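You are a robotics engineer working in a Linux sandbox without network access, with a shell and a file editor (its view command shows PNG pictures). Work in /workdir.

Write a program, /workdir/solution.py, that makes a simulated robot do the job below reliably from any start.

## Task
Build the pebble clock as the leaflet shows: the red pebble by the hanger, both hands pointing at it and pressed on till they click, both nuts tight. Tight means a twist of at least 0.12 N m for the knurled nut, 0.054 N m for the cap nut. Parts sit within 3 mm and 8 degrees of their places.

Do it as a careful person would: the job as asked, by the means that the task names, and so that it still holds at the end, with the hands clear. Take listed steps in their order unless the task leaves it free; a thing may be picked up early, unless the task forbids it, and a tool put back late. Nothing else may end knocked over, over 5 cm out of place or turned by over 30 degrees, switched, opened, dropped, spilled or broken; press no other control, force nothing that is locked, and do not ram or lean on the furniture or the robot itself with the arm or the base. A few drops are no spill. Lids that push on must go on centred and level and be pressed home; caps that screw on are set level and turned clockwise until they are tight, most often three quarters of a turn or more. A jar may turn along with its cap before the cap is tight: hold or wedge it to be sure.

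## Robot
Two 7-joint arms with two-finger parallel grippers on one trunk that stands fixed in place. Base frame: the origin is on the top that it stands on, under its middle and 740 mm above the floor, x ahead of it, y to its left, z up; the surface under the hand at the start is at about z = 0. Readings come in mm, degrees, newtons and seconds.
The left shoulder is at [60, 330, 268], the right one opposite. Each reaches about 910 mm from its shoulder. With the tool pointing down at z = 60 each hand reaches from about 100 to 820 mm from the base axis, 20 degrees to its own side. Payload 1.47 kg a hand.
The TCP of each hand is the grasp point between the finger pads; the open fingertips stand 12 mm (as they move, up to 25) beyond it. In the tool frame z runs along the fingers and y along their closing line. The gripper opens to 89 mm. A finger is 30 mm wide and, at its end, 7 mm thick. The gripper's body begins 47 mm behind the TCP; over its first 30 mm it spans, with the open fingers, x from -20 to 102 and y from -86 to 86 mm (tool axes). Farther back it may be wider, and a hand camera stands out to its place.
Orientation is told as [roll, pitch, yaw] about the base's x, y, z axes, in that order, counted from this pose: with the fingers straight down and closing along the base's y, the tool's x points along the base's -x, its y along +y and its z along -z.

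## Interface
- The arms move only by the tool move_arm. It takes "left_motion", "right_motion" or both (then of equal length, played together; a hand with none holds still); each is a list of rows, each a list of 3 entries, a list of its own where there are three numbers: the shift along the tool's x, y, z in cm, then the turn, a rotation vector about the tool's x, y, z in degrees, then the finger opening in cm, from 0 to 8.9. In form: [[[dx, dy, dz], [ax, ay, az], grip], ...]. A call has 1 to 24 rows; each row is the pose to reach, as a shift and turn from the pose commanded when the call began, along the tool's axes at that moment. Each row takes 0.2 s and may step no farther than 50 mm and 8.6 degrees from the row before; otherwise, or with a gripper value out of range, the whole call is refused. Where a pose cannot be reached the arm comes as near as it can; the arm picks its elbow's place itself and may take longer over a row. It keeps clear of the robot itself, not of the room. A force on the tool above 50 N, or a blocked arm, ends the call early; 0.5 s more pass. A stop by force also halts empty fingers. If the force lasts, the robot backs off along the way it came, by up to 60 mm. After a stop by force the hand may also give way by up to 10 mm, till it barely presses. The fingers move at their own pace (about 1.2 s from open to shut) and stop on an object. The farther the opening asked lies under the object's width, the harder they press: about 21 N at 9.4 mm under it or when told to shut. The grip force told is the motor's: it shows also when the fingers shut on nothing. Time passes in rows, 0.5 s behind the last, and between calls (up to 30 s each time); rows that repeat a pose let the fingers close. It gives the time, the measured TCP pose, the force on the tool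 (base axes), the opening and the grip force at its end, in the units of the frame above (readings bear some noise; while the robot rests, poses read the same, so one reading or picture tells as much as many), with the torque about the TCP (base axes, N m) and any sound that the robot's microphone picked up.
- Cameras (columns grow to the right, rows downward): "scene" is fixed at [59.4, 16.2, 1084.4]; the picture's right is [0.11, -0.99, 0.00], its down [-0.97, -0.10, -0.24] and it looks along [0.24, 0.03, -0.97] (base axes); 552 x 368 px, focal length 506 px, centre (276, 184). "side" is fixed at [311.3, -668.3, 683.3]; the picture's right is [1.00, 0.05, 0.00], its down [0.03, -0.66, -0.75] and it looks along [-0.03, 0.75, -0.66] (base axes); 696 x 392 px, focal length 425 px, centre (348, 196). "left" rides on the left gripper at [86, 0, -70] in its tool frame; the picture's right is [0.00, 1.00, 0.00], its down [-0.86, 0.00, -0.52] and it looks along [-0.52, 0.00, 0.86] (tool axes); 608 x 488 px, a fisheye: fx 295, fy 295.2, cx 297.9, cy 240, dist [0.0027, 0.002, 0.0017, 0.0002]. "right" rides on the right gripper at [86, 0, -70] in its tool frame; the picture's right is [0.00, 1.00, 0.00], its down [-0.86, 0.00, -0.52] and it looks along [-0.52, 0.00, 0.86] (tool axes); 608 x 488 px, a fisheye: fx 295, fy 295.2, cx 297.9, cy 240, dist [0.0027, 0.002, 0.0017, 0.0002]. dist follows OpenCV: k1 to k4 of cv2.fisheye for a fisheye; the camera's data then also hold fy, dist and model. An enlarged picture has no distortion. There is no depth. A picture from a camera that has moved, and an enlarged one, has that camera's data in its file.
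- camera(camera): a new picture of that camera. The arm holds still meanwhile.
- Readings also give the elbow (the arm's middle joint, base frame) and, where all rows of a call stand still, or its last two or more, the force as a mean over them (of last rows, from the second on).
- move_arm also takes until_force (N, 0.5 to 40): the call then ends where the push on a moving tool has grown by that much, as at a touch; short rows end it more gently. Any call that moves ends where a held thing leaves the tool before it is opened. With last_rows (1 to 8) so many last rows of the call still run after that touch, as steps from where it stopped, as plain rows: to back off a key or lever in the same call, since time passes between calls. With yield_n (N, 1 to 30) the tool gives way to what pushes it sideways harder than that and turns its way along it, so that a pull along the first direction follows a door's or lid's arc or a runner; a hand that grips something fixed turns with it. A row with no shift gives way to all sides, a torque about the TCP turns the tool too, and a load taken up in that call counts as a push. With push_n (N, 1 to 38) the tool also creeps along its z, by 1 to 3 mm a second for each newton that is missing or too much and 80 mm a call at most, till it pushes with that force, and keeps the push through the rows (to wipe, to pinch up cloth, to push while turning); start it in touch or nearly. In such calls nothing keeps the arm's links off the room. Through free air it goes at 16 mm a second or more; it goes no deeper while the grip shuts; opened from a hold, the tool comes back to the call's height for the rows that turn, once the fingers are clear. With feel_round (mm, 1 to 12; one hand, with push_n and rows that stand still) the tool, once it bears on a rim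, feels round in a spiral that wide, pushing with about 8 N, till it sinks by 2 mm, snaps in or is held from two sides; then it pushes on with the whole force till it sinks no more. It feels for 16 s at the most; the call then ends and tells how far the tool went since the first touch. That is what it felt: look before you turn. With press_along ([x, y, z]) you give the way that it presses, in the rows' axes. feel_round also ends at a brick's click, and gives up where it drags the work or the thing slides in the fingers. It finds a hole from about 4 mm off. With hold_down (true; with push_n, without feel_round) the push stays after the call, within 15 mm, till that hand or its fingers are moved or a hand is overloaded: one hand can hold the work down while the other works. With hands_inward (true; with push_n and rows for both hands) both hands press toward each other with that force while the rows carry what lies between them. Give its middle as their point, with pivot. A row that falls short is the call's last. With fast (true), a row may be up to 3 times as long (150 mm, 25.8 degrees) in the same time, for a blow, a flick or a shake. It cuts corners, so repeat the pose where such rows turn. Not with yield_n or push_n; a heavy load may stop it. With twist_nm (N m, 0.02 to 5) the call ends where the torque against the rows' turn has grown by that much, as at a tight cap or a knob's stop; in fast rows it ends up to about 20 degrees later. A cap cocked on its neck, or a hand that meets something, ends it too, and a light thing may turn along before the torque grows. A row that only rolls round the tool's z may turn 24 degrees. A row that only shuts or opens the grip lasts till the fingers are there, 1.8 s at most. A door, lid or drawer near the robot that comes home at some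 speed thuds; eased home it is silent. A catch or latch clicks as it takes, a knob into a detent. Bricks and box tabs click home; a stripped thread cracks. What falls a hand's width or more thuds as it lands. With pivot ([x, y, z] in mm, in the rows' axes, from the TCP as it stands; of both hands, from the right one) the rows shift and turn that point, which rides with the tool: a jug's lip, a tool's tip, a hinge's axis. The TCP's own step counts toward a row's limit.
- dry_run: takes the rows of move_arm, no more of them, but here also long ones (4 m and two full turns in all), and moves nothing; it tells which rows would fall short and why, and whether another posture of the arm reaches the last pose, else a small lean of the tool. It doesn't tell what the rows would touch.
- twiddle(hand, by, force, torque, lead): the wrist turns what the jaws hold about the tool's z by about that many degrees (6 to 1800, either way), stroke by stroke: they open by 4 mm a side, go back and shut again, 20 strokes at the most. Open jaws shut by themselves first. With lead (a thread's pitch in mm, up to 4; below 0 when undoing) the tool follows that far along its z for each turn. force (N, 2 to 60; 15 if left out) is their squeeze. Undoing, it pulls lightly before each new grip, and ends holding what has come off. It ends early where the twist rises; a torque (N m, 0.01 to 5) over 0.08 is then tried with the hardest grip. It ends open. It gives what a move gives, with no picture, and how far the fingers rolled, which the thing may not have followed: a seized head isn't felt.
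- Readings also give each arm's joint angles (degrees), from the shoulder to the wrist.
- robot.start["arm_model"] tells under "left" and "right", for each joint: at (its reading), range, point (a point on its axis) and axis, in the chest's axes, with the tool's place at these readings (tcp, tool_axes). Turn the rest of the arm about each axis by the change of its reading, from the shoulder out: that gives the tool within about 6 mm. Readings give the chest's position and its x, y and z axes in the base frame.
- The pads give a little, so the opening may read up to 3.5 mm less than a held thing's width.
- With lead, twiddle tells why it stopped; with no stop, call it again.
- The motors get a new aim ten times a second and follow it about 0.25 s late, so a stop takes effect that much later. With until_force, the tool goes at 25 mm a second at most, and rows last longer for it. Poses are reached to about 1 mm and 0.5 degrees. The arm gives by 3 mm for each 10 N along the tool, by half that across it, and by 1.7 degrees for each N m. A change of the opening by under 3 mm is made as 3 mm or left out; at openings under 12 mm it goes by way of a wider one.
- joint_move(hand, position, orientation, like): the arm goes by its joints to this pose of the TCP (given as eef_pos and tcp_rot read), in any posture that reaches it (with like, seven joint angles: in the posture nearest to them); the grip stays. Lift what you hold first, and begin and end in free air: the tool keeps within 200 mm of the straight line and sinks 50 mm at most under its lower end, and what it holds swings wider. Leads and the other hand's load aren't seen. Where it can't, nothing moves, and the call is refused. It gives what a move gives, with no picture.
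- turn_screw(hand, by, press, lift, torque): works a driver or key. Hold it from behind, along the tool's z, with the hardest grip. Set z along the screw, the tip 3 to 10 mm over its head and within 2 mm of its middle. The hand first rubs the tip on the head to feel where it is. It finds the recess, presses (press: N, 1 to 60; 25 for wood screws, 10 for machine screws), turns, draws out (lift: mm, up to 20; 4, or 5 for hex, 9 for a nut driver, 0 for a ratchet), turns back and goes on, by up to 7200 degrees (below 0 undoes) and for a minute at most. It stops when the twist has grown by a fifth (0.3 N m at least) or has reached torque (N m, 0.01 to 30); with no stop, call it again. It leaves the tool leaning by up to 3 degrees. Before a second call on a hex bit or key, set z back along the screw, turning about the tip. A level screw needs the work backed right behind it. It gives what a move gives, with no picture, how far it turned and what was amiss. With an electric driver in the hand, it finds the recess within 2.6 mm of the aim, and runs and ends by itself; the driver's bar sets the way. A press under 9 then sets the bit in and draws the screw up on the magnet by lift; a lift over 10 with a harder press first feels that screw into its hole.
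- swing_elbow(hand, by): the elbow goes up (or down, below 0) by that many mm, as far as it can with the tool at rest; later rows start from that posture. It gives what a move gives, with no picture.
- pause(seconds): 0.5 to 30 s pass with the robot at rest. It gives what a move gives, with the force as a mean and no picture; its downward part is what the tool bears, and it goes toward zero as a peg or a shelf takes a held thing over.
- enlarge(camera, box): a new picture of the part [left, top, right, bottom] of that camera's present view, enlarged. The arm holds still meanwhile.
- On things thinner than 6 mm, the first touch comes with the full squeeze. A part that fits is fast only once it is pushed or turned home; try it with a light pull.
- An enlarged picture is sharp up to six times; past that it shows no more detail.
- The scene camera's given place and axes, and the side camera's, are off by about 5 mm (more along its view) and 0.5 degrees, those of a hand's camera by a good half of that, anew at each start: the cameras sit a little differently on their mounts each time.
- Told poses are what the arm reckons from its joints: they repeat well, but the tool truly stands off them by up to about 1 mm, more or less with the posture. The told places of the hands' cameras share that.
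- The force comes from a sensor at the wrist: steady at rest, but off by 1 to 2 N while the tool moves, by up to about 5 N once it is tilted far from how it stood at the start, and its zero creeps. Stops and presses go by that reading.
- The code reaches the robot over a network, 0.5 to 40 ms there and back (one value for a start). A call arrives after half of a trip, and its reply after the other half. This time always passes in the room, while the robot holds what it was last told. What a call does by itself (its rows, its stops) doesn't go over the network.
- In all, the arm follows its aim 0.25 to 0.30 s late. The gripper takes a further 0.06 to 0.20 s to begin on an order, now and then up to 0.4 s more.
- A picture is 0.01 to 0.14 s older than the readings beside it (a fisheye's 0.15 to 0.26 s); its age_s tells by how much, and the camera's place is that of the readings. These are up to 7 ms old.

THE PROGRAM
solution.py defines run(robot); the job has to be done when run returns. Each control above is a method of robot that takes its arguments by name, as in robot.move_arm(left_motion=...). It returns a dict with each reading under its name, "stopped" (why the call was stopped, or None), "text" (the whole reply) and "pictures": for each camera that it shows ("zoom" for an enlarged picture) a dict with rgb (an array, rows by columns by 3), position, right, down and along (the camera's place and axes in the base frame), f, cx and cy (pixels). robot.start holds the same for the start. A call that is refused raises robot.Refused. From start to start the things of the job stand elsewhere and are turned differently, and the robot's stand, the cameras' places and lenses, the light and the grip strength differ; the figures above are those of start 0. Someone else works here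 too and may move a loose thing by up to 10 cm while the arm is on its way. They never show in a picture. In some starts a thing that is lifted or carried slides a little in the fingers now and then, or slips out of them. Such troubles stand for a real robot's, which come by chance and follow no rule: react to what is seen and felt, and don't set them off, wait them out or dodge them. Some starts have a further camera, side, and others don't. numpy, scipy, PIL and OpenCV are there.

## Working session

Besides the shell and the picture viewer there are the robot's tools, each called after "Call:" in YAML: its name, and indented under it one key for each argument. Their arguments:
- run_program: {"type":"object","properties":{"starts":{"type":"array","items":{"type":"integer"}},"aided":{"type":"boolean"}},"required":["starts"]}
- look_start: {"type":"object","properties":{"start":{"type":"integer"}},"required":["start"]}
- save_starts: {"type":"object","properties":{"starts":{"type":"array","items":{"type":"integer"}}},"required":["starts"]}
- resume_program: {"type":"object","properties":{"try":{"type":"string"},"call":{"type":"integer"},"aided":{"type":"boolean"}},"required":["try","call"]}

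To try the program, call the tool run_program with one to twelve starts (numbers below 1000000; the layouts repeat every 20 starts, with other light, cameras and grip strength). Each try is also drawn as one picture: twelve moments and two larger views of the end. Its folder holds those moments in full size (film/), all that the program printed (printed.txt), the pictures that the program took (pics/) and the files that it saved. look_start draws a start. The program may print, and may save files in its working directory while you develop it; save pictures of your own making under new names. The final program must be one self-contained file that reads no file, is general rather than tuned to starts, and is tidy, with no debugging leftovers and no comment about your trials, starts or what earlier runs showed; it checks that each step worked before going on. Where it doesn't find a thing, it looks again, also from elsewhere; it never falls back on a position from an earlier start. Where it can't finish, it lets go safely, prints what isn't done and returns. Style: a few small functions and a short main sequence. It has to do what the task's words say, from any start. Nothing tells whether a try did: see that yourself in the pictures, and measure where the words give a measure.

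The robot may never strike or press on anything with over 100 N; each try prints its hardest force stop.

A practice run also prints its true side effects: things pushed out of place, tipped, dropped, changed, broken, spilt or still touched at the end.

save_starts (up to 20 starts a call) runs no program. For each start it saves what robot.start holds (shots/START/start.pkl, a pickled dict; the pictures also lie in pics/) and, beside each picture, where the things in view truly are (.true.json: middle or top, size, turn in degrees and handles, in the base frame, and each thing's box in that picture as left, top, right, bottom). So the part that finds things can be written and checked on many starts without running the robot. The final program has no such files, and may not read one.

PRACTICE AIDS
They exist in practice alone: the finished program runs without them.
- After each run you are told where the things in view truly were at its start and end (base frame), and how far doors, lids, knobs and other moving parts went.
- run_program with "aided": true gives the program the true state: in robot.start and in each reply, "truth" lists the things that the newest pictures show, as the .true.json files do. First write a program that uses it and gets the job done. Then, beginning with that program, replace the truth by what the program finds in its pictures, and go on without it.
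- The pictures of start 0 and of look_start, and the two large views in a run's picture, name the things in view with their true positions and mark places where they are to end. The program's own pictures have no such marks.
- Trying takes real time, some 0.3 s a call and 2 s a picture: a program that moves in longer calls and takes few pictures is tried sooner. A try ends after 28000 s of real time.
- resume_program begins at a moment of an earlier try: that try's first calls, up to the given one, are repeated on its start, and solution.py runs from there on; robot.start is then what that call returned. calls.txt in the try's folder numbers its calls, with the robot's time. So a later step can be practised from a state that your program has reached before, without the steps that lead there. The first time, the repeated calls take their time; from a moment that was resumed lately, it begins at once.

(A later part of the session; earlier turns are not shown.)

Call:
run_program:
  starts: [200,201,202,203,204,205,206,207,208,209,210,211]
  aided: false

```text
start 200: the program ran to its end; ended at 1587 s after 852 calls; force stops 0; side effects: none; picture: runs/047_start200/film.png
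truly, at the start (base frame, mm): clock dial middle [315.0, 71.0, 33.0], turned -95.0 degrees; pegged pebble middle [360.0, -211.0, 24.0], turned -168.0 degrees; pegged pebble middle [264.0, 366.0, 23.0], turned 85.0 degrees; pegged pebble middle [264.0, 310.0, 23.0], turned -155.0 degrees; pegged pebble middle [300.0, -285.0, 17.0], turned 76.0 degrees; pegged pebble middle [264.0, 254.0, 23.0], turned 43.0 degrees; pegged pebble middle [320.0, 366.0, 23.0], turned -129.0 degrees; pegged pebble middle [402.0, -136.0, 14.0], turned -154.0 degrees; pegged pebble middle [320.0, 310.0, 23.0], turned -136.0 degrees; pegged pebble middle [320.0, 254.0, 23.0], turned 129.0 degrees; pegged pebble middle [399.0, -284.0, 24.0], turned -113.0 degrees; pegged pebble middle [376.0, 366.0, 23.0], turned 177.0 degrees; pegged pebble middle [376.0, 310.0, 23.0], turned -177.0 degrees; knurled nut middle [300.0, -203.0, 18.0], turned 74.0 degrees; hour hand middle [229.0, -96.0, 5.0], turned -125.0 degrees; minute hand middle [214.0, -297.0, 15.0], turned -55.0 degrees
truly, at the end (base frame, mm): clock dial middle [314.0, 69.0, 33.0], turned -95.0 degrees; pegged pebble middle [367.0, 65.0, 38.0], turned -169.0 degrees; pegged pebble middle [355.0, 32.0, 37.0], turned 146.0 degrees; pegged pebble middle [270.0, 132.0, 37.0], turned -156.0 degrees; pegged pebble middle [293.0, 2.0, 38.0], turned 21.0 degrees; pegged pebble middle [239.0, 41.0, 37.0], turned 44.0 degrees; pegged pebble middle [261.0, 15.0, 37.0], turned -115.0 degrees; pegged pebble middle [306.0, 138.0, 38.0], turned -126.0 degrees; pegged pebble middle [244.0, 109.0, 37.0], turned -163.0 degrees; pegged pebble middle [339.0, 126.0, 37.0], turned 130.0 degrees; pegged pebble middle [232.0, 77.0, 38.0], turned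 -82.0 degrees; pegged pebble middle [361.0, 100.0, 37.0], turned -138.0 degrees; pegged pebble middle [329.0, 9.0, 37.0], turned 170.0 degrees; knurled nut middle [299.0, 70.0, 38.0], turned 79.0 degrees; hour hand middle [314.0, 69.0, 48.0], turned -95.0 degrees; minute hand middle [322.0, 68.0, 57.0], turned -95.0 degrees
The clock is built.

start 201: the program ran to its end; ended at 1793 s after 964 calls; force stops 0; side effects: none; picture: runs/047_start201/film.png
truly, at the start (base frame, mm): clock dial middle [228.0, 94.0, 33.0], turned 70.0 degrees; pegged pebble middle [311.0, -72.0, 14.0], turned -39.0 degrees; pegged pebble middle [214.0, 416.0, 23.0], turned 85.0 degrees; pegged pebble middle [214.0, 360.0, 23.0], turned -155.0 degrees; pegged pebble middle [300.0, -210.0, 24.0], turned 14.0 degrees; pegged pebble middle [214.0, 304.0, 23.0], turned 43.0 degrees; pegged pebble middle [270.0, 416.0, 23.0], turned -129.0 degrees; pegged pebble middle [393.0, -159.0, 14.0], turned 136.0 degrees; pegged pebble middle [270.0, 360.0, 23.0], turned -136.0 degrees; pegged pebble middle [270.0, 304.0, 23.0], turned 129.0 degrees; pegged pebble middle [405.0, -235.0, 14.0], turned 7.0 degrees; pegged pebble middle [326.0, 416.0, 23.0], turned 177.0 degrees; pegged pebble middle [326.0, 360.0, 23.0], turned -177.0 degrees; knurled nut middle [240.0, -158.0, 18.0], turned 90.0 degrees; hour hand middle [228.0, -106.0, 13.0], turned -26.0 degrees; minute hand middle [228.0, -322.0, 5.0], turned 127.0 degrees
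truly, at the end (base frame, mm): clock dial middle [228.0, 94.0, 33.0], turned 70.0 degrees; pegged pebble middle [178.0, 112.0, 38.0], turned -13.0 degrees; pegged pebble middle [294.0, 132.0, 37.0], turned 70.0 degrees; pegged pebble middle [309.0, 101.0, 37.0], turned 129.0 degrees; pegged pebble middle [264.0, 152.0, 38.0], turned 74.0 degrees; pegged pebble middle [230.0, 156.0, 37.0], turned 43.0 degrees; pegged pebble middle [253.0, 22.0, 37.0], turned 111.0 degrees; pegged pebble middle [306.0, 66.0, 38.0], turned 123.0 degrees; pegged pebble middle [284.0, 37.0, 37.0], turned -106.0 degrees; pegged pebble middle [191.0, 45.0, 37.0], turned 121.0 degrees; pegged pebble middle [219.0, 25.0, 38.0], turned 7.0 degrees; pegged pebble middle [175.0, 77.0, 37.0], turned -151.0 degrees; pegged pebble middle [198.0, 142.0, 37.0], turned -170.0 degrees; knurled nut middle [242.0, 89.0, 38.0], turned 87.0 degrees; hour hand middle [227.0, 94.0, 48.0], turned 70.0 degrees; minute hand middle [220.0, 96.0, 57.0], turned 71.0 degrees
Looking again: the black pebble is no longer where it was
Looking again: the hour hand is no longer where it was
Looking again: the hanger is not in view
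The clock is built.

start 202: the program ran to its end; ended at 3530 s after 1853 calls; force stops 0; side effects: none; picture: runs/047_start202/film.png
truly, at the start (base frame, mm): clock dial middle [237.0, 38.0, 33.0], turned -82.0 degrees; pegged pebble middle [300.0, -200.0, 24.0], turned -152.0 degrees; pegged pebble middle [217.0, 367.0, 23.0], turned 85.0 degrees; pegged pebble middle [216.0, 311.0, 23.0], turned -156.0 degrees; pegged pebble middle [300.0, -260.0, 24.0], turned 14.0 degrees; pegged pebble middle [216.0, 255.0, 23.0], turned 42.0 degrees; pegged pebble middle [273.0, 366.0, 23.0], turned -130.0 degrees; pegged pebble middle [321.0, -154.0, 22.0], turned -167.0 degrees; pegged pebble middle [272.0, 310.0, 23.0], turned -137.0 degrees; pegged pebble middle [272.0, 254.0, 23.0], turned 128.0 degrees; pegged pebble middle [430.0, -248.0, 14.0], turned -26.0 degrees; pegged pebble middle [329.0, 366.0, 23.0], turned 176.0 degrees; pegged pebble middle [328.0, 310.0, 23.0], turned -178.0 degrees; knurled nut middle [240.0, -208.0, 18.0], turned 90.0 degrees; hour hand middle [185.0, -123.0, 6.0], turned -2.0 degrees; minute hand middle [184.0, -389.0, 5.0], turned 136.0 degrees
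truly, at the end (base frame, mm): clock dial middle [235.0, 41.0, 33.0], turned -82.0 degrees; pegged pebble middle [287.0, 48.0, 38.0], turned -168.0 degrees; pegged pebble middle [274.0, 79.0, 37.0], turned -1.0 degrees; pegged pebble middle [180.0, 92.0, 37.0], turned -157.0 degrees; pegged pebble middle [229.0, -28.0, 38.0], turned 28.0 degrees; pegged pebble middle [195.0, -25.0, 37.0], turned 43.0 degrees; pegged pebble middle [262.0, -15.0, 37.0], turned 109.0 degrees; pegged pebble middle [212.0, 106.0, 38.0], turned -152.0 degrees; pegged pebble middle [283.0, 13.0, 37.0], turned -134.0 degrees; pegged pebble middle [247.0, 101.0, 37.0], turned 130.0 degrees; pegged pebble middle [152.0, 29.0, 38.0], turned 3.0 degrees; pegged pebble middle [167.0, -2.0, 37.0], turned -139.0 degrees; pegged pebble middle [159.0, 65.0, 37.0], turned 137.0 degrees; knurled nut middle [221.0, 39.0, 38.0], turned 89.0 degrees; hour hand middle [236.0, 41.0, 48.0], turned -82.0 degrees; minute hand middle [244.0, 41.0, 57.0], turned -85.0 degrees
The clock is built.

start 203: the program ran to its end; ended at 1561 s after 814 calls; force stops 0; side effects: none; picture: runs/047_start203/film.png
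truly, at the start (base frame, mm): clock dial middle [341.0, 68.0, 33.0], turned -95.0 degrees; pegged pebble middle [341.0, -223.0, 24.0], turned -157.0 degrees; pegged pebble middle [264.0, 366.0, 23.0], turned 85.0 degrees; pegged pebble middle [264.0, 310.0, 23.0], turned -155.0 degrees; pegged pebble middle [336.0, -282.0, 24.0], turned 9.0 degrees; pegged pebble middle [264.0, 254.0, 23.0], turned 43.0 degrees; pegged pebble middle [320.0, 366.0, 23.0], turned -129.0 degrees; pegged pebble middle [417.0, -111.0, 14.0], turned 42.0 degrees; pegged pebble middle [320.0, 310.0, 23.0], turned -136.0 degrees; pegged pebble middle [320.0, 254.0, 23.0], turned 129.0 degrees; pegged pebble middle [480.0, -230.0, 14.0], turned 42.0 degrees; pegged pebble middle [376.0, 366.0, 23.0], turned 177.0 degrees; pegged pebble middle [376.0, 310.0, 23.0], turned -177.0 degrees; knurled nut middle [281.0, -226.0, 18.0], turned 86.0 degrees; hour hand middle [227.0, -155.0, 13.0], turned -60.0 degrees; minute hand middle [244.0, -332.0, 13.0], turned -96.0 degrees
truly, at the end (base frame, mm): clock dial middle [341.0, 69.0, 33.0], turned -95.0 degrees; pegged pebble middle [394.0, 65.0, 38.0], turned -127.0 degrees; pegged pebble middle [271.0, 109.0, 37.0], turned -50.0 degrees; pegged pebble middle [297.0, 131.0, 37.0], turned -141.0 degrees; pegged pebble middle [320.0, 2.0, 38.0], turned 8.0 degrees; pegged pebble middle [356.0, 9.0, 37.0], turned 104.0 degrees; pegged pebble middle [265.0, 41.0, 37.0], turned -113.0 degrees; pegged pebble middle [259.0, 75.0, 38.0], turned 26.0 degrees; pegged pebble middle [288.0, 14.0, 37.0], turned -121.0 degrees; pegged pebble middle [366.0, 125.0, 37.0], turned 115.0 degrees; pegged pebble middle [332.0, 137.0, 38.0], turned 129.0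 degrees; pegged pebble middle [382.0, 31.0, 37.0], turned 178.0 degrees; pegged pebble middle [388.0, 99.0, 37.0], turned -128.0 degrees; knurled nut middle [327.0, 70.0, 38.0], turned 89.0 degrees; hour hand middle [342.0, 69.0, 48.0], turned -94.0 degrees; minute hand middle [350.0, 66.0, 57.0], turned -99.0 degrees
Looking again: the black pebble is not in the fingers
The clock is built.

start 204: the program ran to its end; ended at 1652 s after 863 calls; force stops 0; side effects: none; picture: runs/047_start204/film.png
truly, at the start (base frame, mm): clock dial middle [306.0, 75.0, 33.0], turned -90.0 degrees; pegged pebble middle [350.0, -200.0, 24.0], turned -152.0 degrees; pegged pebble middle [265.0, 365.0, 23.0], turned 84.0 degrees; pegged pebble middle [263.0, 309.0, 23.0], turned -157.0 degrees; pegged pebble middle [350.0, -260.0, 24.0], turned 14.0 degrees; pegged pebble middle [262.0, 253.0, 23.0], turned 41.0 degrees; pegged pebble middle [320.0, 363.0, 23.0], turned -131.0 degrees; pegged pebble middle [425.0, -61.0, 10.0], turned -48.0 degrees; pegged pebble middle [319.0, 307.0, 23.0], turned -138.0 degrees; pegged pebble middle [318.0, 251.0, 23.0], turned 127.0 degrees; pegged pebble middle [476.0, -228.0, 14.0], turned -66.0 degrees; pegged pebble middle [377.0, 362.0, 23.0], turned 175.0 degrees; pegged pebble middle [375.0, 306.0, 23.0], turned -179.0 degrees; knurled nut middle [290.0, -208.0, 18.0], turned 90.0 degrees; hour hand middle [300.0, -94.0, 5.0], turned 85.0 degrees; minute hand middle [205.0, -355.0, 5.0], turned 95.0 degrees
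truly, at the end (base frame, mm): clock dial middle [307.0, 74.0, 33.0], turned -90.0 degrees; pegged pebble middle [360.0, 74.0, 38.0], turned -166.0 degrees; pegged pebble middle [327.0, 15.0, 37.0], turned -83.0 degrees; pegged pebble middle [258.0, 133.0, 37.0], turned -159.0 degrees; pegged pebble middle [224.0, 73.0, 38.0], turned 13.0 degrees; pegged pebble middle [352.0, 40.0, 37.0], turned 45.0 degrees; pegged pebble middle [326.0, 133.0, 37.0], turned -162.0 degrees; pegged pebble middle [292.0, 142.0, 38.0], turned 25.0 degrees; pegged pebble middle [351.0, 109.0, 37.0], turned -136.0 degrees; pegged pebble middle [259.0, 15.0, 37.0], turned 128.0 degrees; pegged pebble middle [293.0, 7.0, 38.0], turned -66.0 degrees; pegged pebble middle [234.0, 107.0, 37.0], turned 160.0 degrees; pegged pebble middle [234.0, 40.0, 37.0], turned -117.0 degrees; knurled nut middle [292.0, 74.0, 38.0], turned 86.0 degrees; hour hand middle [307.0, 74.0, 48.0], turned -90.0 degrees; minute hand middle [315.0, 74.0, 57.0], turned -90.0 degrees
Looking again: the cap nut is not in the fingers
The clock is built.

start 205: the program ran to its end; ended at 1608 s after 848 calls; force stops 0; side effects: none; picture: runs/047_start205/film.png
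truly, at the start (base frame, mm): clock dial middle [326.0, 55.0, 33.0], turned -85.0 degrees; pegged pebble middle [350.0, -200.0, 24.0], turned -152.0 degrees; pegged pebble middle [264.0, 366.0, 23.0], turned 85.0 degrees; pegged pebble middle [264.0, 310.0, 23.0], turned -155.0 degrees; pegged pebble middle [350.0, -260.0, 24.0], turned 14.0 degrees; pegged pebble middle [264.0, 254.0, 23.0], turned 43.0 degrees; pegged pebble middle [320.0, 366.0, 23.0], turned -129.0 degrees; pegged pebble middle [444.0, -192.0, 14.0], turned -139.0 degrees; pegged pebble middle [320.0, 310.0, 23.0], turned -136.0 degrees; pegged pebble middle [320.0, 254.0, 23.0], turned 129.0 degrees; pegged pebble middle [496.0, -234.0, 14.0], turned -3.0 degrees; pegged pebble middle [376.0, 366.0, 23.0], turned 177.0 degrees; pegged pebble middle [376.0, 310.0, 23.0], turned -177.0 degrees; knurled nut middle [290.0, -208.0, 18.0], turned 90.0 degrees; hour hand middle [215.0, -104.0, 5.0], turned -80.0 degrees; minute hand middle [230.0, -367.0, 5.0], turned 173.0 degrees
truly, at the end (base frame, mm): clock dial middle [325.0, 53.0, 33.0], turned -85.0 degrees; pegged pebble middle [378.0, 59.0, 38.0], turned 179.0 degrees; pegged pebble middle [272.0, 108.0, 37.0], turned 84.0 degrees; pegged pebble middle [282.0, -9.0, 37.0], turned -156.0 degrees; pegged pebble middle [243.0, 47.0, 38.0], turned 14.0 degrees; pegged pebble middle [373.0, 23.0, 37.0], turned 47.0 degrees; pegged pebble middle [366.0, 91.0, 37.0], turned -106.0 degrees; pegged pebble middle [317.0, -15.0, 38.0], turned -50.0 degrees; pegged pebble middle [255.0, 13.0, 37.0], turned -121.0 degrees; pegged pebble middle [349.0, -3.0, 37.0], turned 159.0 degrees; pegged pebble middle [305.0, 119.0, 38.0], turned 169.0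 degrees; pegged pebble middle [340.0, 114.0, 37.0], turned 134.0 degrees; pegged pebble middle [249.0, 80.0, 37.0], turned -160.0 degrees; knurled nut middle [311.0, 52.0, 38.0], turned 89.0 degrees; hour hand middle [326.0, 53.0, 48.0], turned -85.0 degrees; minute hand middle [334.0, 54.0, 57.0], turned -84.0 degrees
The clock is built.

start 206: the program ran to its end; ended at 1676 s after 872 calls; force stops 0; side effects: none; picture: runs/047_start206/film.png
truly, at the start (base frame, mm): clock dial middle [332.0, 36.0, 33.0], turned -100.0 degrees; pegged pebble middle [342.0, -208.0, 24.0], turned -141.0 degrees; pegged pebble middle [264.0, 366.0, 23.0], turned 85.0 degrees; pegged pebble middle [264.0, 310.0, 23.0], turned -155.0 degrees; pegged pebble middle [354.0, -267.0, 24.0], turned 26.0 degrees; pegged pebble middle [264.0, 254.0, 23.0], turned 43.0 degrees; pegged pebble middle [320.0, 366.0, 23.0], turned -129.0 degrees; pegged pebble middle [404.0, -138.0, 22.0], turned -125.0 degrees; pegged pebble middle [320.0, 310.0, 23.0], turned -136.0 degrees; pegged pebble middle [320.0, 254.0, 23.0], turned 129.0 degrees; pegged pebble middle [409.0, -255.0, 24.0], turned -86.0 degrees; pegged pebble middle [376.0, 366.0, 23.0], turned 177.0 degrees; pegged pebble middle [376.0, 310.0, 23.0], turned -177.0 degrees; knurled nut middle [285.0, -228.0, 18.0], turned 102.0 degrees; hour hand middle [103.0, -77.0, 5.0], turned 23.0 degrees; minute hand middle [202.0, -336.0, 9.0], turned 70.0 degrees
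truly, at the end (base frame, mm): clock dial middle [330.0, 35.0, 33.0], turned -99.0 degrees; pegged pebble middle [382.0, 26.0, 38.0], turned -110.0 degrees; pegged pebble middle [379.0, 62.0, 37.0], turned 54.0 degrees; pegged pebble middle [272.0, -14.0, 37.0], turned -156.0 degrees; pegged pebble middle [248.0, 49.0, 38.0], turned 26.0 degrees; pegged pebble middle [368.0, -5.0, 37.0], turned 42.0 degrees; pegged pebble middle [359.0, 89.0, 37.0], turned -52.0 degrees; pegged pebble middle [328.0, 105.0, 38.0], turned -110.0 degrees; pegged pebble middle [263.0, 81.0, 37.0], turned -161.0 degrees; pegged pebble middle [293.0, 101.0, 37.0], turned 129.0 degrees; pegged pebble middle [305.0, -29.0, 38.0], turned -86.0 degrees; pegged pebble middle [252.0, 15.0, 37.0], turned 178.0 degrees; pegged pebble middle [339.0, -26.0, 37.0], turned -175.0 degrees; knurled nut middle [316.0, 38.0, 38.0], turned 100.0 degrees; hour hand middle [331.0, 34.0, 48.0], turned -103.0 degrees; minute hand middle [339.0, 34.0, 57.0], turned -100.0 degrees
The clock is built.

start 207: the program ran to its end; ended at 1995 s after 1055 calls; force stops 0; side effects: none; picture: runs/047_start207/film.png
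truly, at the start (base frame, mm): clock dial middle [281.0, -6.0, 33.0], turned -10.0 degrees; pegged pebble middle [287.0, -149.0, 11.0], turned 21.0 degrees; pegged pebble middle [214.0, 316.0, 23.0], turned 85.0 degrees; pegged pebble middle [214.0, 260.0, 23.0], turned -155.0 degrees; pegged pebble middle [299.0, -310.0, 24.0], turned 14.0 degrees; pegged pebble middle [214.0, 204.0, 23.0], turned 43.0 degrees; pegged pebble middle [270.0, 316.0, 23.0], turned -129.0 degrees; pegged pebble middle [413.0, -211.0, 14.0], turned 98.0 degrees; pegged pebble middle [270.0, 260.0, 23.0], turned -136.0 degrees; pegged pebble middle [270.0, 204.0, 23.0], turned 129.0 degrees; pegged pebble middle [411.0, -320.0, 14.0], turned -143.0 degrees; pegged pebble middle [326.0, 316.0, 23.0], turned 177.0 degrees; pegged pebble middle [326.0, 260.0, 23.0], turned -177.0 degrees; knurled nut middle [240.0, -258.0, 18.0], turned 90.0 degrees; hour hand middle [169.0, -209.0, 13.0], turned -65.0 degrees; minute hand middle [62.0, -188.0, 5.0], turned -48.0 degrees
truly, at the end (base frame, mm): clock dial middle [280.0, -5.0, 33.0], turned -9.0 degrees; pegged pebble middle [289.0, 48.0, 38.0], turned 41.0 degrees; pegged pebble middle [235.0, -72.0, 37.0], turned 5.0 degrees; pegged pebble middle [330.0, -62.0, 37.0], turned -81.0 degrees; pegged pebble middle [344.0, -29.0, 38.0], turned -14.0 degrees; pegged pebble middle [342.0, 5.0, 37.0], turned 44.0 degrees; pegged pebble middle [321.0, 33.0, 37.0], turned -128.0 degrees; pegged pebble middle [211.0, -7.0, 38.0], turned 158.0 degrees; pegged pebble middle [214.0, -43.0, 37.0], turned -133.0 degrees; pegged pebble middle [226.0, 24.0, 37.0], turned 128.0 degrees; pegged pebble middle [267.0, -86.0, 38.0], turned -108.0 degrees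; pegged pebble middle [254.0, 45.0, 37.0], turned 166.0 degrees; pegged pebble middle [302.0, -82.0, 37.0], turned 154.0 degrees; knurled nut middle [278.0, -19.0, 38.0], turned 82.0 degrees; hour hand middle [280.0, -4.0, 48.0], turned -10.0 degrees; minute hand middle [281.0, 4.0, 57.0], turned -8.0 degrees
Looking again: the knurled nut is no longer where it was
Looking again: the knurled nut is no longer where it was
Looking again: the black pebble is no longer where it was
Looking again: the black pebble is not in the fingers
The clock is built.

start 208: the program ran to its end; ended at 1519 s after 788 calls; force stops 0; side effects: none; picture: runs/047_start208/film.png
truly, at the start (base frame, mm): clock dial middle [336.0, 56.0, 33.0], turned -91.0 degrees; pegged pebble middle [334.0, -202.0, 24.0], turned -157.0 degrees; pegged pebble middle [264.0, 366.0, 23.0], turned 85.0 degrees; pegged pebble middle [264.0, 310.0, 23.0], turned -155.0 degrees; pegged pebble middle [329.0, -262.0, 24.0], turned 9.0 degrees; pegged pebble middle [264.0, 254.0, 23.0], turned 43.0 degrees; pegged pebble middle [320.0, 366.0, 23.0], turned -129.0 degrees; pegged pebble middle [474.0, -202.0, 14.0], turned 71.0 degrees; pegged pebble middle [320.0, 310.0, 23.0], turned -136.0 degrees; pegged pebble middle [320.0, 254.0, 23.0], turned 129.0 degrees; pegged pebble middle [505.0, -254.0, 14.0], turned -173.0 degrees; pegged pebble middle [376.0, 366.0, 23.0], turned 177.0 degrees; pegged pebble middle [376.0, 310.0, 23.0], turned -177.0 degrees; knurled nut middle [274.0, -205.0, 18.0], turned 85.0 degrees; hour hand middle [254.0, -121.0, 9.0], turned 42.0 degrees; minute hand middle [191.0, -333.0, 9.0], turned 135.0 degrees
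truly, at the end (base frame, mm): clock dial middle [336.0, 58.0, 33.0], turned -91.0 degrees; pegged pebble middle [390.0, 58.0, 38.0], turned -158.0 degrees; pegged pebble middle [382.0, 91.0, 37.0], turned 55.0 degrees; pegged pebble middle [287.0, 1.0, 37.0], turned -157.0 degrees; pegged pebble middle [321.0, -9.0, 38.0], turned 9.0 degrees; pegged pebble middle [263.0, 24.0, 37.0], turned 44.0 degrees; pegged pebble middle [380.0, 24.0, 37.0], turned -141.0 degrees; pegged pebble middle [254.0, 58.0, 38.0], turned 26.0 degrees; pegged pebble middle [288.0, 117.0, 37.0], turned -137.0 degrees; pegged pebble middle [357.0, 117.0, 37.0], turned 137.0 degrees; pegged pebble middle [323.0, 127.0, 38.0], turned -158.0 degrees; pegged pebble middle [354.0, -1.0, 37.0], turned 165.0 degrees; pegged pebble middle [264.0, 93.0, 37.0], turned -160.0 degrees; knurled nut middle [322.0, 58.0, 38.0], turned 105.0 degrees; hour hand middle [337.0, 58.0, 48.0], turned -91.0 degrees; minute hand middle [345.0, 58.0, 57.0], turned -90.0 degrees
Looking again: the hour hand is no longer where it was
The clock is built.

start 209: the program ran to its end; ended at 1455 s after 771 calls; force stops 0; side effects: none; picture: runs/047_start209/film.png
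truly, at the start (base frame, mm): clock dial middle [341.0, 37.0, 33.0], turned -91.0 degrees; pegged pebble middle [349.0, -200.0, 24.0], turned -152.0 degrees; pegged pebble middle [264.0, 366.0, 23.0], turned 85.0 degrees; pegged pebble middle [264.0, 310.0, 23.0], turned -155.0 degrees; pegged pebble middle [349.0, -260.0, 24.0], turned 14.0 degrees; pegged pebble middle [264.0, 254.0, 23.0], turned 43.0 degrees; pegged pebble middle [320.0, 366.0, 23.0], turned -129.0 degrees; pegged pebble middle [421.0, -158.0, 22.0], turned 92.0 degrees; pegged pebble middle [320.0, 310.0, 23.0], turned -136.0 degrees; pegged pebble middle [320.0, 254.0, 23.0], turned 129.0 degrees; pegged pebble middle [457.0, -240.0, 14.0], turned 17.0 degrees; pegged pebble middle [376.0, 366.0, 23.0], turned 177.0 degrees; pegged pebble middle [376.0, 310.0, 23.0], turned -177.0 degrees; knurled nut middle [290.0, -208.0, 18.0], turned 90.0 degrees; hour hand middle [241.0, -125.0, 10.0], turned -17.0 degrees; minute hand middle [290.0, -396.0, 5.0], turned -93.0 degrees
truly, at the end (base frame, mm): clock dial middle [341.0, 36.0, 33.0], turned -91.0 degrees; pegged pebble middle [394.0, 35.0, 38.0], turned 179.0 degrees; pegged pebble middle [384.0, 1.0, 37.0], turned 100.0 degrees; pegged pebble middle [293.0, 95.0, 37.0], turned -157.0 degrees; pegged pebble middle [258.0, 36.0, 38.0], turned 14.0 degrees; pegged pebble middle [385.0, 69.0, 37.0], turned 43.0 degrees; pegged pebble middle [268.0, 70.0, 37.0], turned -151.0 degrees; pegged pebble middle [326.0, -33.0, 38.0], turned 92.0 degrees; pegged pebble middle [360.0, 95.0, 37.0], turned -90.0 degrees; pegged pebble middle [291.0, -23.0, 37.0], turned 135.0 degrees; pegged pebble middle [326.0, 104.0, 38.0], turned -43.0 degrees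; pegged pebble middle [359.0, -23.0, 37.0], turned 171.0 degrees; pegged pebble middle [266.0, 3.0, 37.0], turned 166.0 degrees; knurled nut middle [326.0, 36.0, 38.0], turned 92.0 degrees; hour hand middle [341.0, 36.0, 48.0], turned -89.0 degrees; minute hand middle [349.0, 35.0, 57.0], turned -91.0 degrees
The clock is built.

start 210: the program ran to its end; ended at 1539 s after 795 calls; force stops 0; side effects: none; picture: runs/047_start210/film.png
truly, at the start (base frame, mm): clock dial middle [296.0, 48.0, 33.0], turned -92.0 degrees; pegged pebble middle [358.0, -221.0, 24.0], turned -157.0 degrees; pegged pebble middle [264.0, 366.0, 23.0], turned 85.0 degrees; pegged pebble middle [264.0, 310.0, 23.0], turned -155.0 degrees; pegged pebble middle [353.0, -281.0, 24.0], turned 9.0 degrees; pegged pebble middle [264.0, 254.0, 23.0], turned 43.0 degrees; pegged pebble middle [320.0, 366.0, 23.0], turned -129.0 degrees; pegged pebble middle [401.0, -106.0, 14.0], turned 96.0 degrees; pegged pebble middle [320.0, 310.0, 23.0], turned -136.0 degrees; pegged pebble middle [320.0, 254.0, 23.0], turned 129.0 degrees; pegged pebble middle [456.0, -306.0, 14.0], turned 55.0 degrees; pegged pebble middle [376.0, 366.0, 23.0], turned 177.0 degrees; pegged pebble middle [376.0, 310.0, 23.0], turned -177.0 degrees; knurled nut middle [298.0, -224.0, 18.0], turned 86.0 degrees; hour hand middle [203.0, -142.0, 6.0], turned 95.0 degrees; minute hand middle [226.0, -308.0, 13.0], turned -81.0 degrees
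truly, at the end (base frame, mm): clock dial middle [296.0, 47.0, 33.0], turned -92.0 degrees; pegged pebble middle [349.0, 44.0, 38.0], turned -126.0 degrees; pegged pebble middle [251.0, 108.0, 37.0], turned 145.0 degrees; pegged pebble middle [313.0, -13.0, 37.0], turned -110.0 degrees; pegged pebble middle [213.0, 50.0, 38.0], turned 8.0 degrees; pegged pebble middle [339.0, 11.0, 37.0], turned 48.0 degrees; pegged pebble middle [224.0, 84.0, 37.0], turned -131.0 degrees; pegged pebble middle [279.0, -20.0, 38.0], turned 96.0 degrees; pegged pebble middle [342.0, 80.0, 37.0], turned -135.0 degrees; pegged pebble middle [246.0, -10.0, 37.0], turned 135.0 degrees; pegged pebble middle [284.0, 116.0, 38.0], turned 25.0 degrees; pegged pebble middle [222.0, 17.0, 37.0], turned 80.0 degrees; pegged pebble middle [317.0, 105.0, 37.0], turned -148.0 degrees; knurled nut middle [281.0, 48.0, 38.0], turned 88.0 degrees; hour hand middle [297.0, 47.0, 48.0], turned -92.0 degrees; minute hand middle [305.0, 47.0, 57.0], turned -92.0 degrees
The clock is built.

start 211: the program ran to its end; ended at 1708 s after 898 calls; force stops 0; side effects: none; picture: runs/047_start211/film.png
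truly, at the start (base frame, mm): clock dial middle [270.0, 40.0, 33.0], turned 82.0 degrees; pegged pebble middle [349.0, -200.0, 24.0], turned -152.0 degrees; pegged pebble middle [264.0, 366.0, 23.0], turned 85.0 degrees; pegged pebble middle [264.0, 310.0, 23.0], turned -155.0 degrees; pegged pebble middle [308.0, -249.0, 22.0], turned -17.0 degrees; pegged pebble middle [264.0, 254.0, 23.0], turned 43.0 degrees; pegged pebble middle [320.0, 366.0, 23.0], turned -129.0 degrees; pegged pebble middle [461.0, -214.0, 14.0], turned -148.0 degrees; pegged pebble middle [320.0, 310.0, 23.0], turned -136.0 degrees; pegged pebble middle [320.0, 254.0, 23.0], turned 129.0 degrees; pegged pebble middle [478.0, -269.0, 14.0], turned 93.0 degrees; pegged pebble middle [376.0, 366.0, 23.0], turned 177.0 degrees; pegged pebble middle [376.0, 310.0, 23.0], turned -177.0 degrees; knurled nut middle [290.0, -208.0, 18.0], turned 90.0 degrees; hour hand middle [239.0, -130.0, 10.0], turned 108.0 degrees; minute hand middle [180.0, -375.0, 5.0], turned 39.0 degrees
truly, at the end (base frame, mm): clock dial middle [269.0, 40.0, 33.0], turned 82.0 degrees; pegged pebble middle [217.0, 49.0, 38.0], turned 179.0 degrees; pegged pebble middle [242.0, -16.0, 37.0], turned 85.0 degrees; pegged pebble middle [231.0, 81.0, 37.0], turned -155.0 degrees; pegged pebble middle [293.0, 106.0, 38.0], turned -18.0 degrees; pegged pebble middle [347.0, 63.0, 37.0], turned 50.0 degrees; pegged pebble middle [326.0, 91.0, 37.0], turned -99.0 degrees; pegged pebble middle [352.0, 29.0, 38.0], turned -148.0 degrees; pegged pebble middle [337.0, -4.0, 37.0], turned -150.0 degrees; pegged pebble middle [259.0, 101.0, 37.0], turned 114.0 degrees; pegged pebble middle [274.0, -30.0, 38.0], turned 94.0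 degrees; pegged pebble middle [309.0, -25.0, 37.0], turned 163.0 degrees; pegged pebble middle [221.0, 14.0, 37.0], turned -162.0 degrees; knurled nut middle [284.0, 38.0, 38.0], turned 93.0 degrees; hour hand middle [269.0, 41.0, 48.0], turned 80.0 degrees; minute hand middle [261.0, 41.0, 57.0], turned 84.0 degrees
The clock is built.
```

View /workdir/runs/047_start202/film.png

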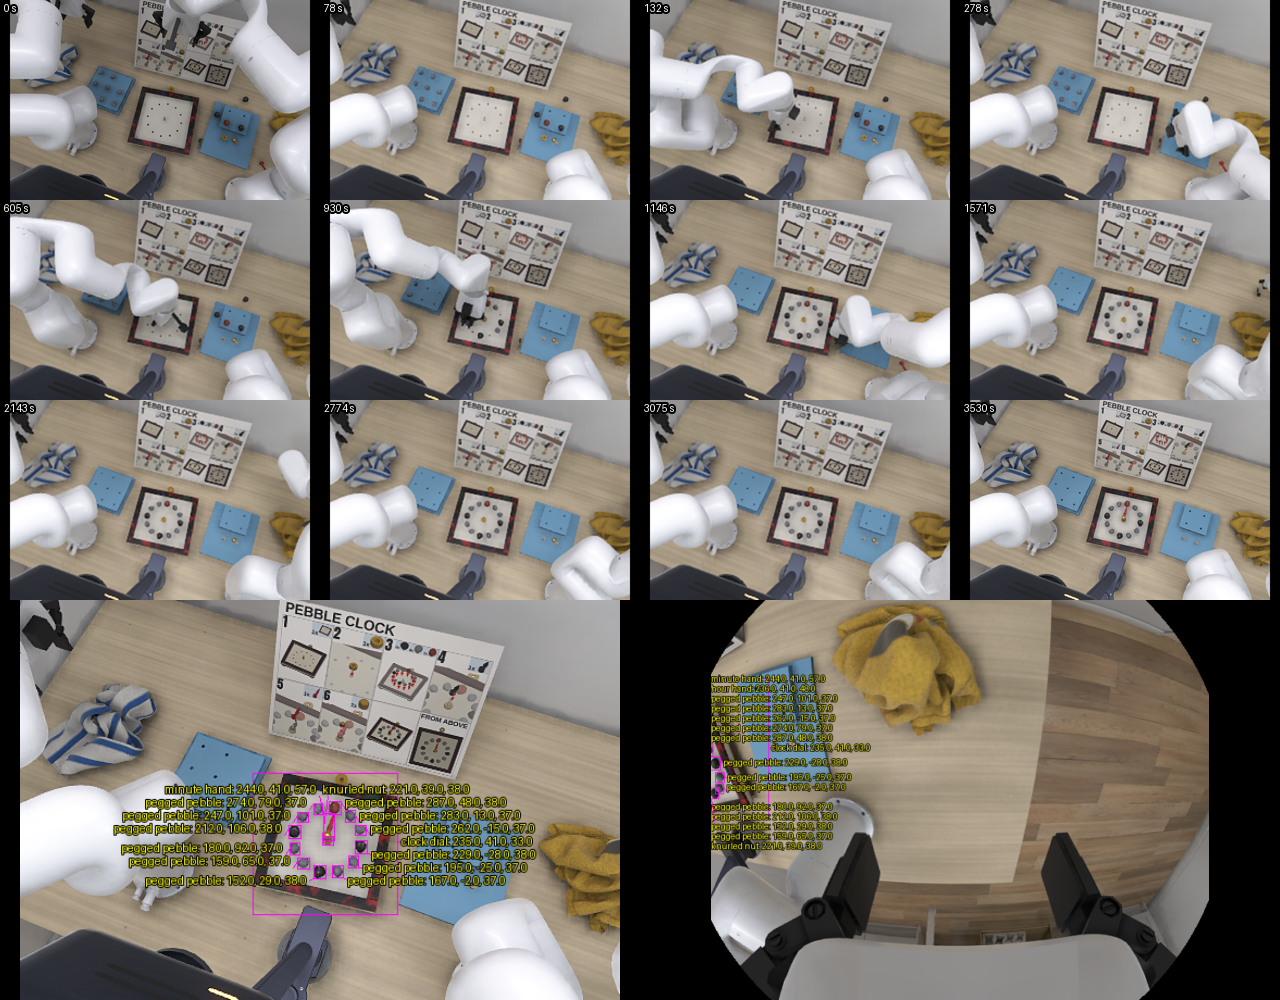

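```bash
cd /workdir; cp solution.py solution_047.py; cp -r src src_047; ls runs/047_start202 runs/047_start202/film; ls runs/047_start202/pics | wc -l; head -c 1500 runs/047_start202/calls.txt; for s in runs/047_start2*; do echo $s $(grep -c twiddle $s/calls.txt) $(grep -c feel_round $s/calls.txt) $(grep -c enlarge $s/calls.txt); done
```

```text
runs/047_start202:
calls.txt
film
film.png
pics
printed.txt
solution.py

runs/047_start202/film:
00_0s.png
01_78s.png
02_132s.png
03_278s.png
04_605s.png
05_930s.png
06_1146s.png
07_1571s.png
08_2143s.png
09_2774s.png
10_3075s.png
11_3530s.png
680
1 3.1 s joint_move
2 4.5 s move_arm
3 5.9 s move_arm
4 9.3 s joint_move
5 10.4 s pause
6 10.4 s enlarge
7 13.2 s joint_move
8 14.3 s pause
9 14.4 s enlarge
10 16.9 s joint_move
11 18.1 s pause
12 18.1 s enlarge
13 19.9 s joint_move
14 21.0 s pause
15 21.0 s enlarge
16 24.0 s joint_move
17 26.1 s move_arm
18 27.5 s move_arm
19 30.0 s joint_move
20 31.1 s pause
21 31.1 s enlarge
22 32.8 s joint_move
23 33.9 s pause
24 33.9 s enlarge
25 36.4 s joint_move
26 37.5 s pause
27 37.5 s enlarge
28 40.1 s joint_move
29 41.2 s pause
30 41.2 s enlarge
31 46.2 s joint_move
32 47.3 s pause
33 47.3 s enlarge
34 49.0 s joint_move
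35 50.1 s pause
36 50.1 s enlarge
37 52.8 s joint_move
38 53.9 s pause
39 53.9 s enlarge
40 55.4 s joint_move
41 56.5 s pause
42 56.5 s enlarge
43 58.8 s joint_move
44 59.9 s pause
45 59.9 s enlarge
46 62.7 s joint_move
47 63.8 s pause
48 63.8 s enlarge
49 66.3 s joint_move
50 67.4 s pause
51 67.4 s enlarge
52 69.5 s joint_move
53 70.6 s pause
54 70.6 s enlarge
55 72.4 s joint_move
56 73.5 s pause
57 73.6 s enlarge
58 78.4 s joint_move
59 79.5 s pause
60 80.9 s move_arm
61 83.9 s joint_move
62 85.7 s move_arm
63 85.7 s enlarge
64 87.3 s joint_move
65 88.4 s pause
66 88.4 s enlarge
67 90.7 s joint_move
68 91.8 s pause
69 91.8 s enlarge
70 93.3 s joint_move
71 94.4 s pause
72 94.4 s enlarge
73 96.7 s joint_move
74 97.8 s pause
75 97.8 s enlarge
76 100.5 s joint_move
77 101.6 s pause
78 101.6 s enlarge
79 103.8 s joint_move
80 104.9 s pause
81 104.9 s enlarge
82 107.6 sruns/047_start200 9 0 183
runs/047_start201 8 0 214
runs/047_start202 8 0 336
runs/047_start203 10 0 176
runs/047_start204 8 0 188
runs/047_start205 9 0 173
runs/047_start206 10 0 185
runs/047_start207 8 0 231
runs/047_start208 8 0 176
runs/047_start209 10 0 173
runs/047_start210 9 0 174
runs/047_start211 10 0 189
```

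```bash
cd /workdir && ls runs/047_start202/pics | sed -n '260,270p'; cat runs/047_start202/pics/$(ls runs/047_start202/pics | grep json | sed -n 150p); echo; cat > m3.py <<'E'
import sys,glob,cv2,numpy as np,json
run,a,b,st=sys.argv[1],int(sys.argv[2]),int(sys.argv[3]),int(sys.argv[4])
fs=sorted(glob.glob(f'runs/{run}/pics/*zoom*.png')+glob.glob(f'runs/{run}/pics/*zoom*.jpg'),key=lambda f:int(f.split('/')[-1].split('_')[0]))
print(len(fs))
ims=[]
for f in fs[a:b:st]:
    im=cv2.resize(cv2.imread(f),(200,200)); cv2.putText(im,f.split('/')[-1].split('_')[0],(3,15),0,.55,(0,0,255),2); ims.append(im)
while len(ims)%10: ims.append(np.zeros_like(ims[0]))
cv2.imwrite('/tmp/m.png',np.vstack([np.hstack(ims[i:i+10]) for i in range(0,len(ims),10)]))
E
python3 m3.py 047_start202 138 198 1
```

```text
1562_zoom.png
1565_zoom.json
1565_zoom.png
1569_zoom.json
1569_zoom.png
1587_zoom.json
1587_zoom.png
158_zoom.json
158_zoom.png
1590_zoom.json
1590_zoom.png
{"position": [418.4, -647.4, 154.1], "right": [-0.8679, 0.4968, -0.0001], "down": [0.4248, 0.7423, 0.5183], "along": [0.2575, 0.4497, -0.8552], "f": 1087.0, "cx": 307.7, "cy": 7.6, "age_s": 0.181}
336
```

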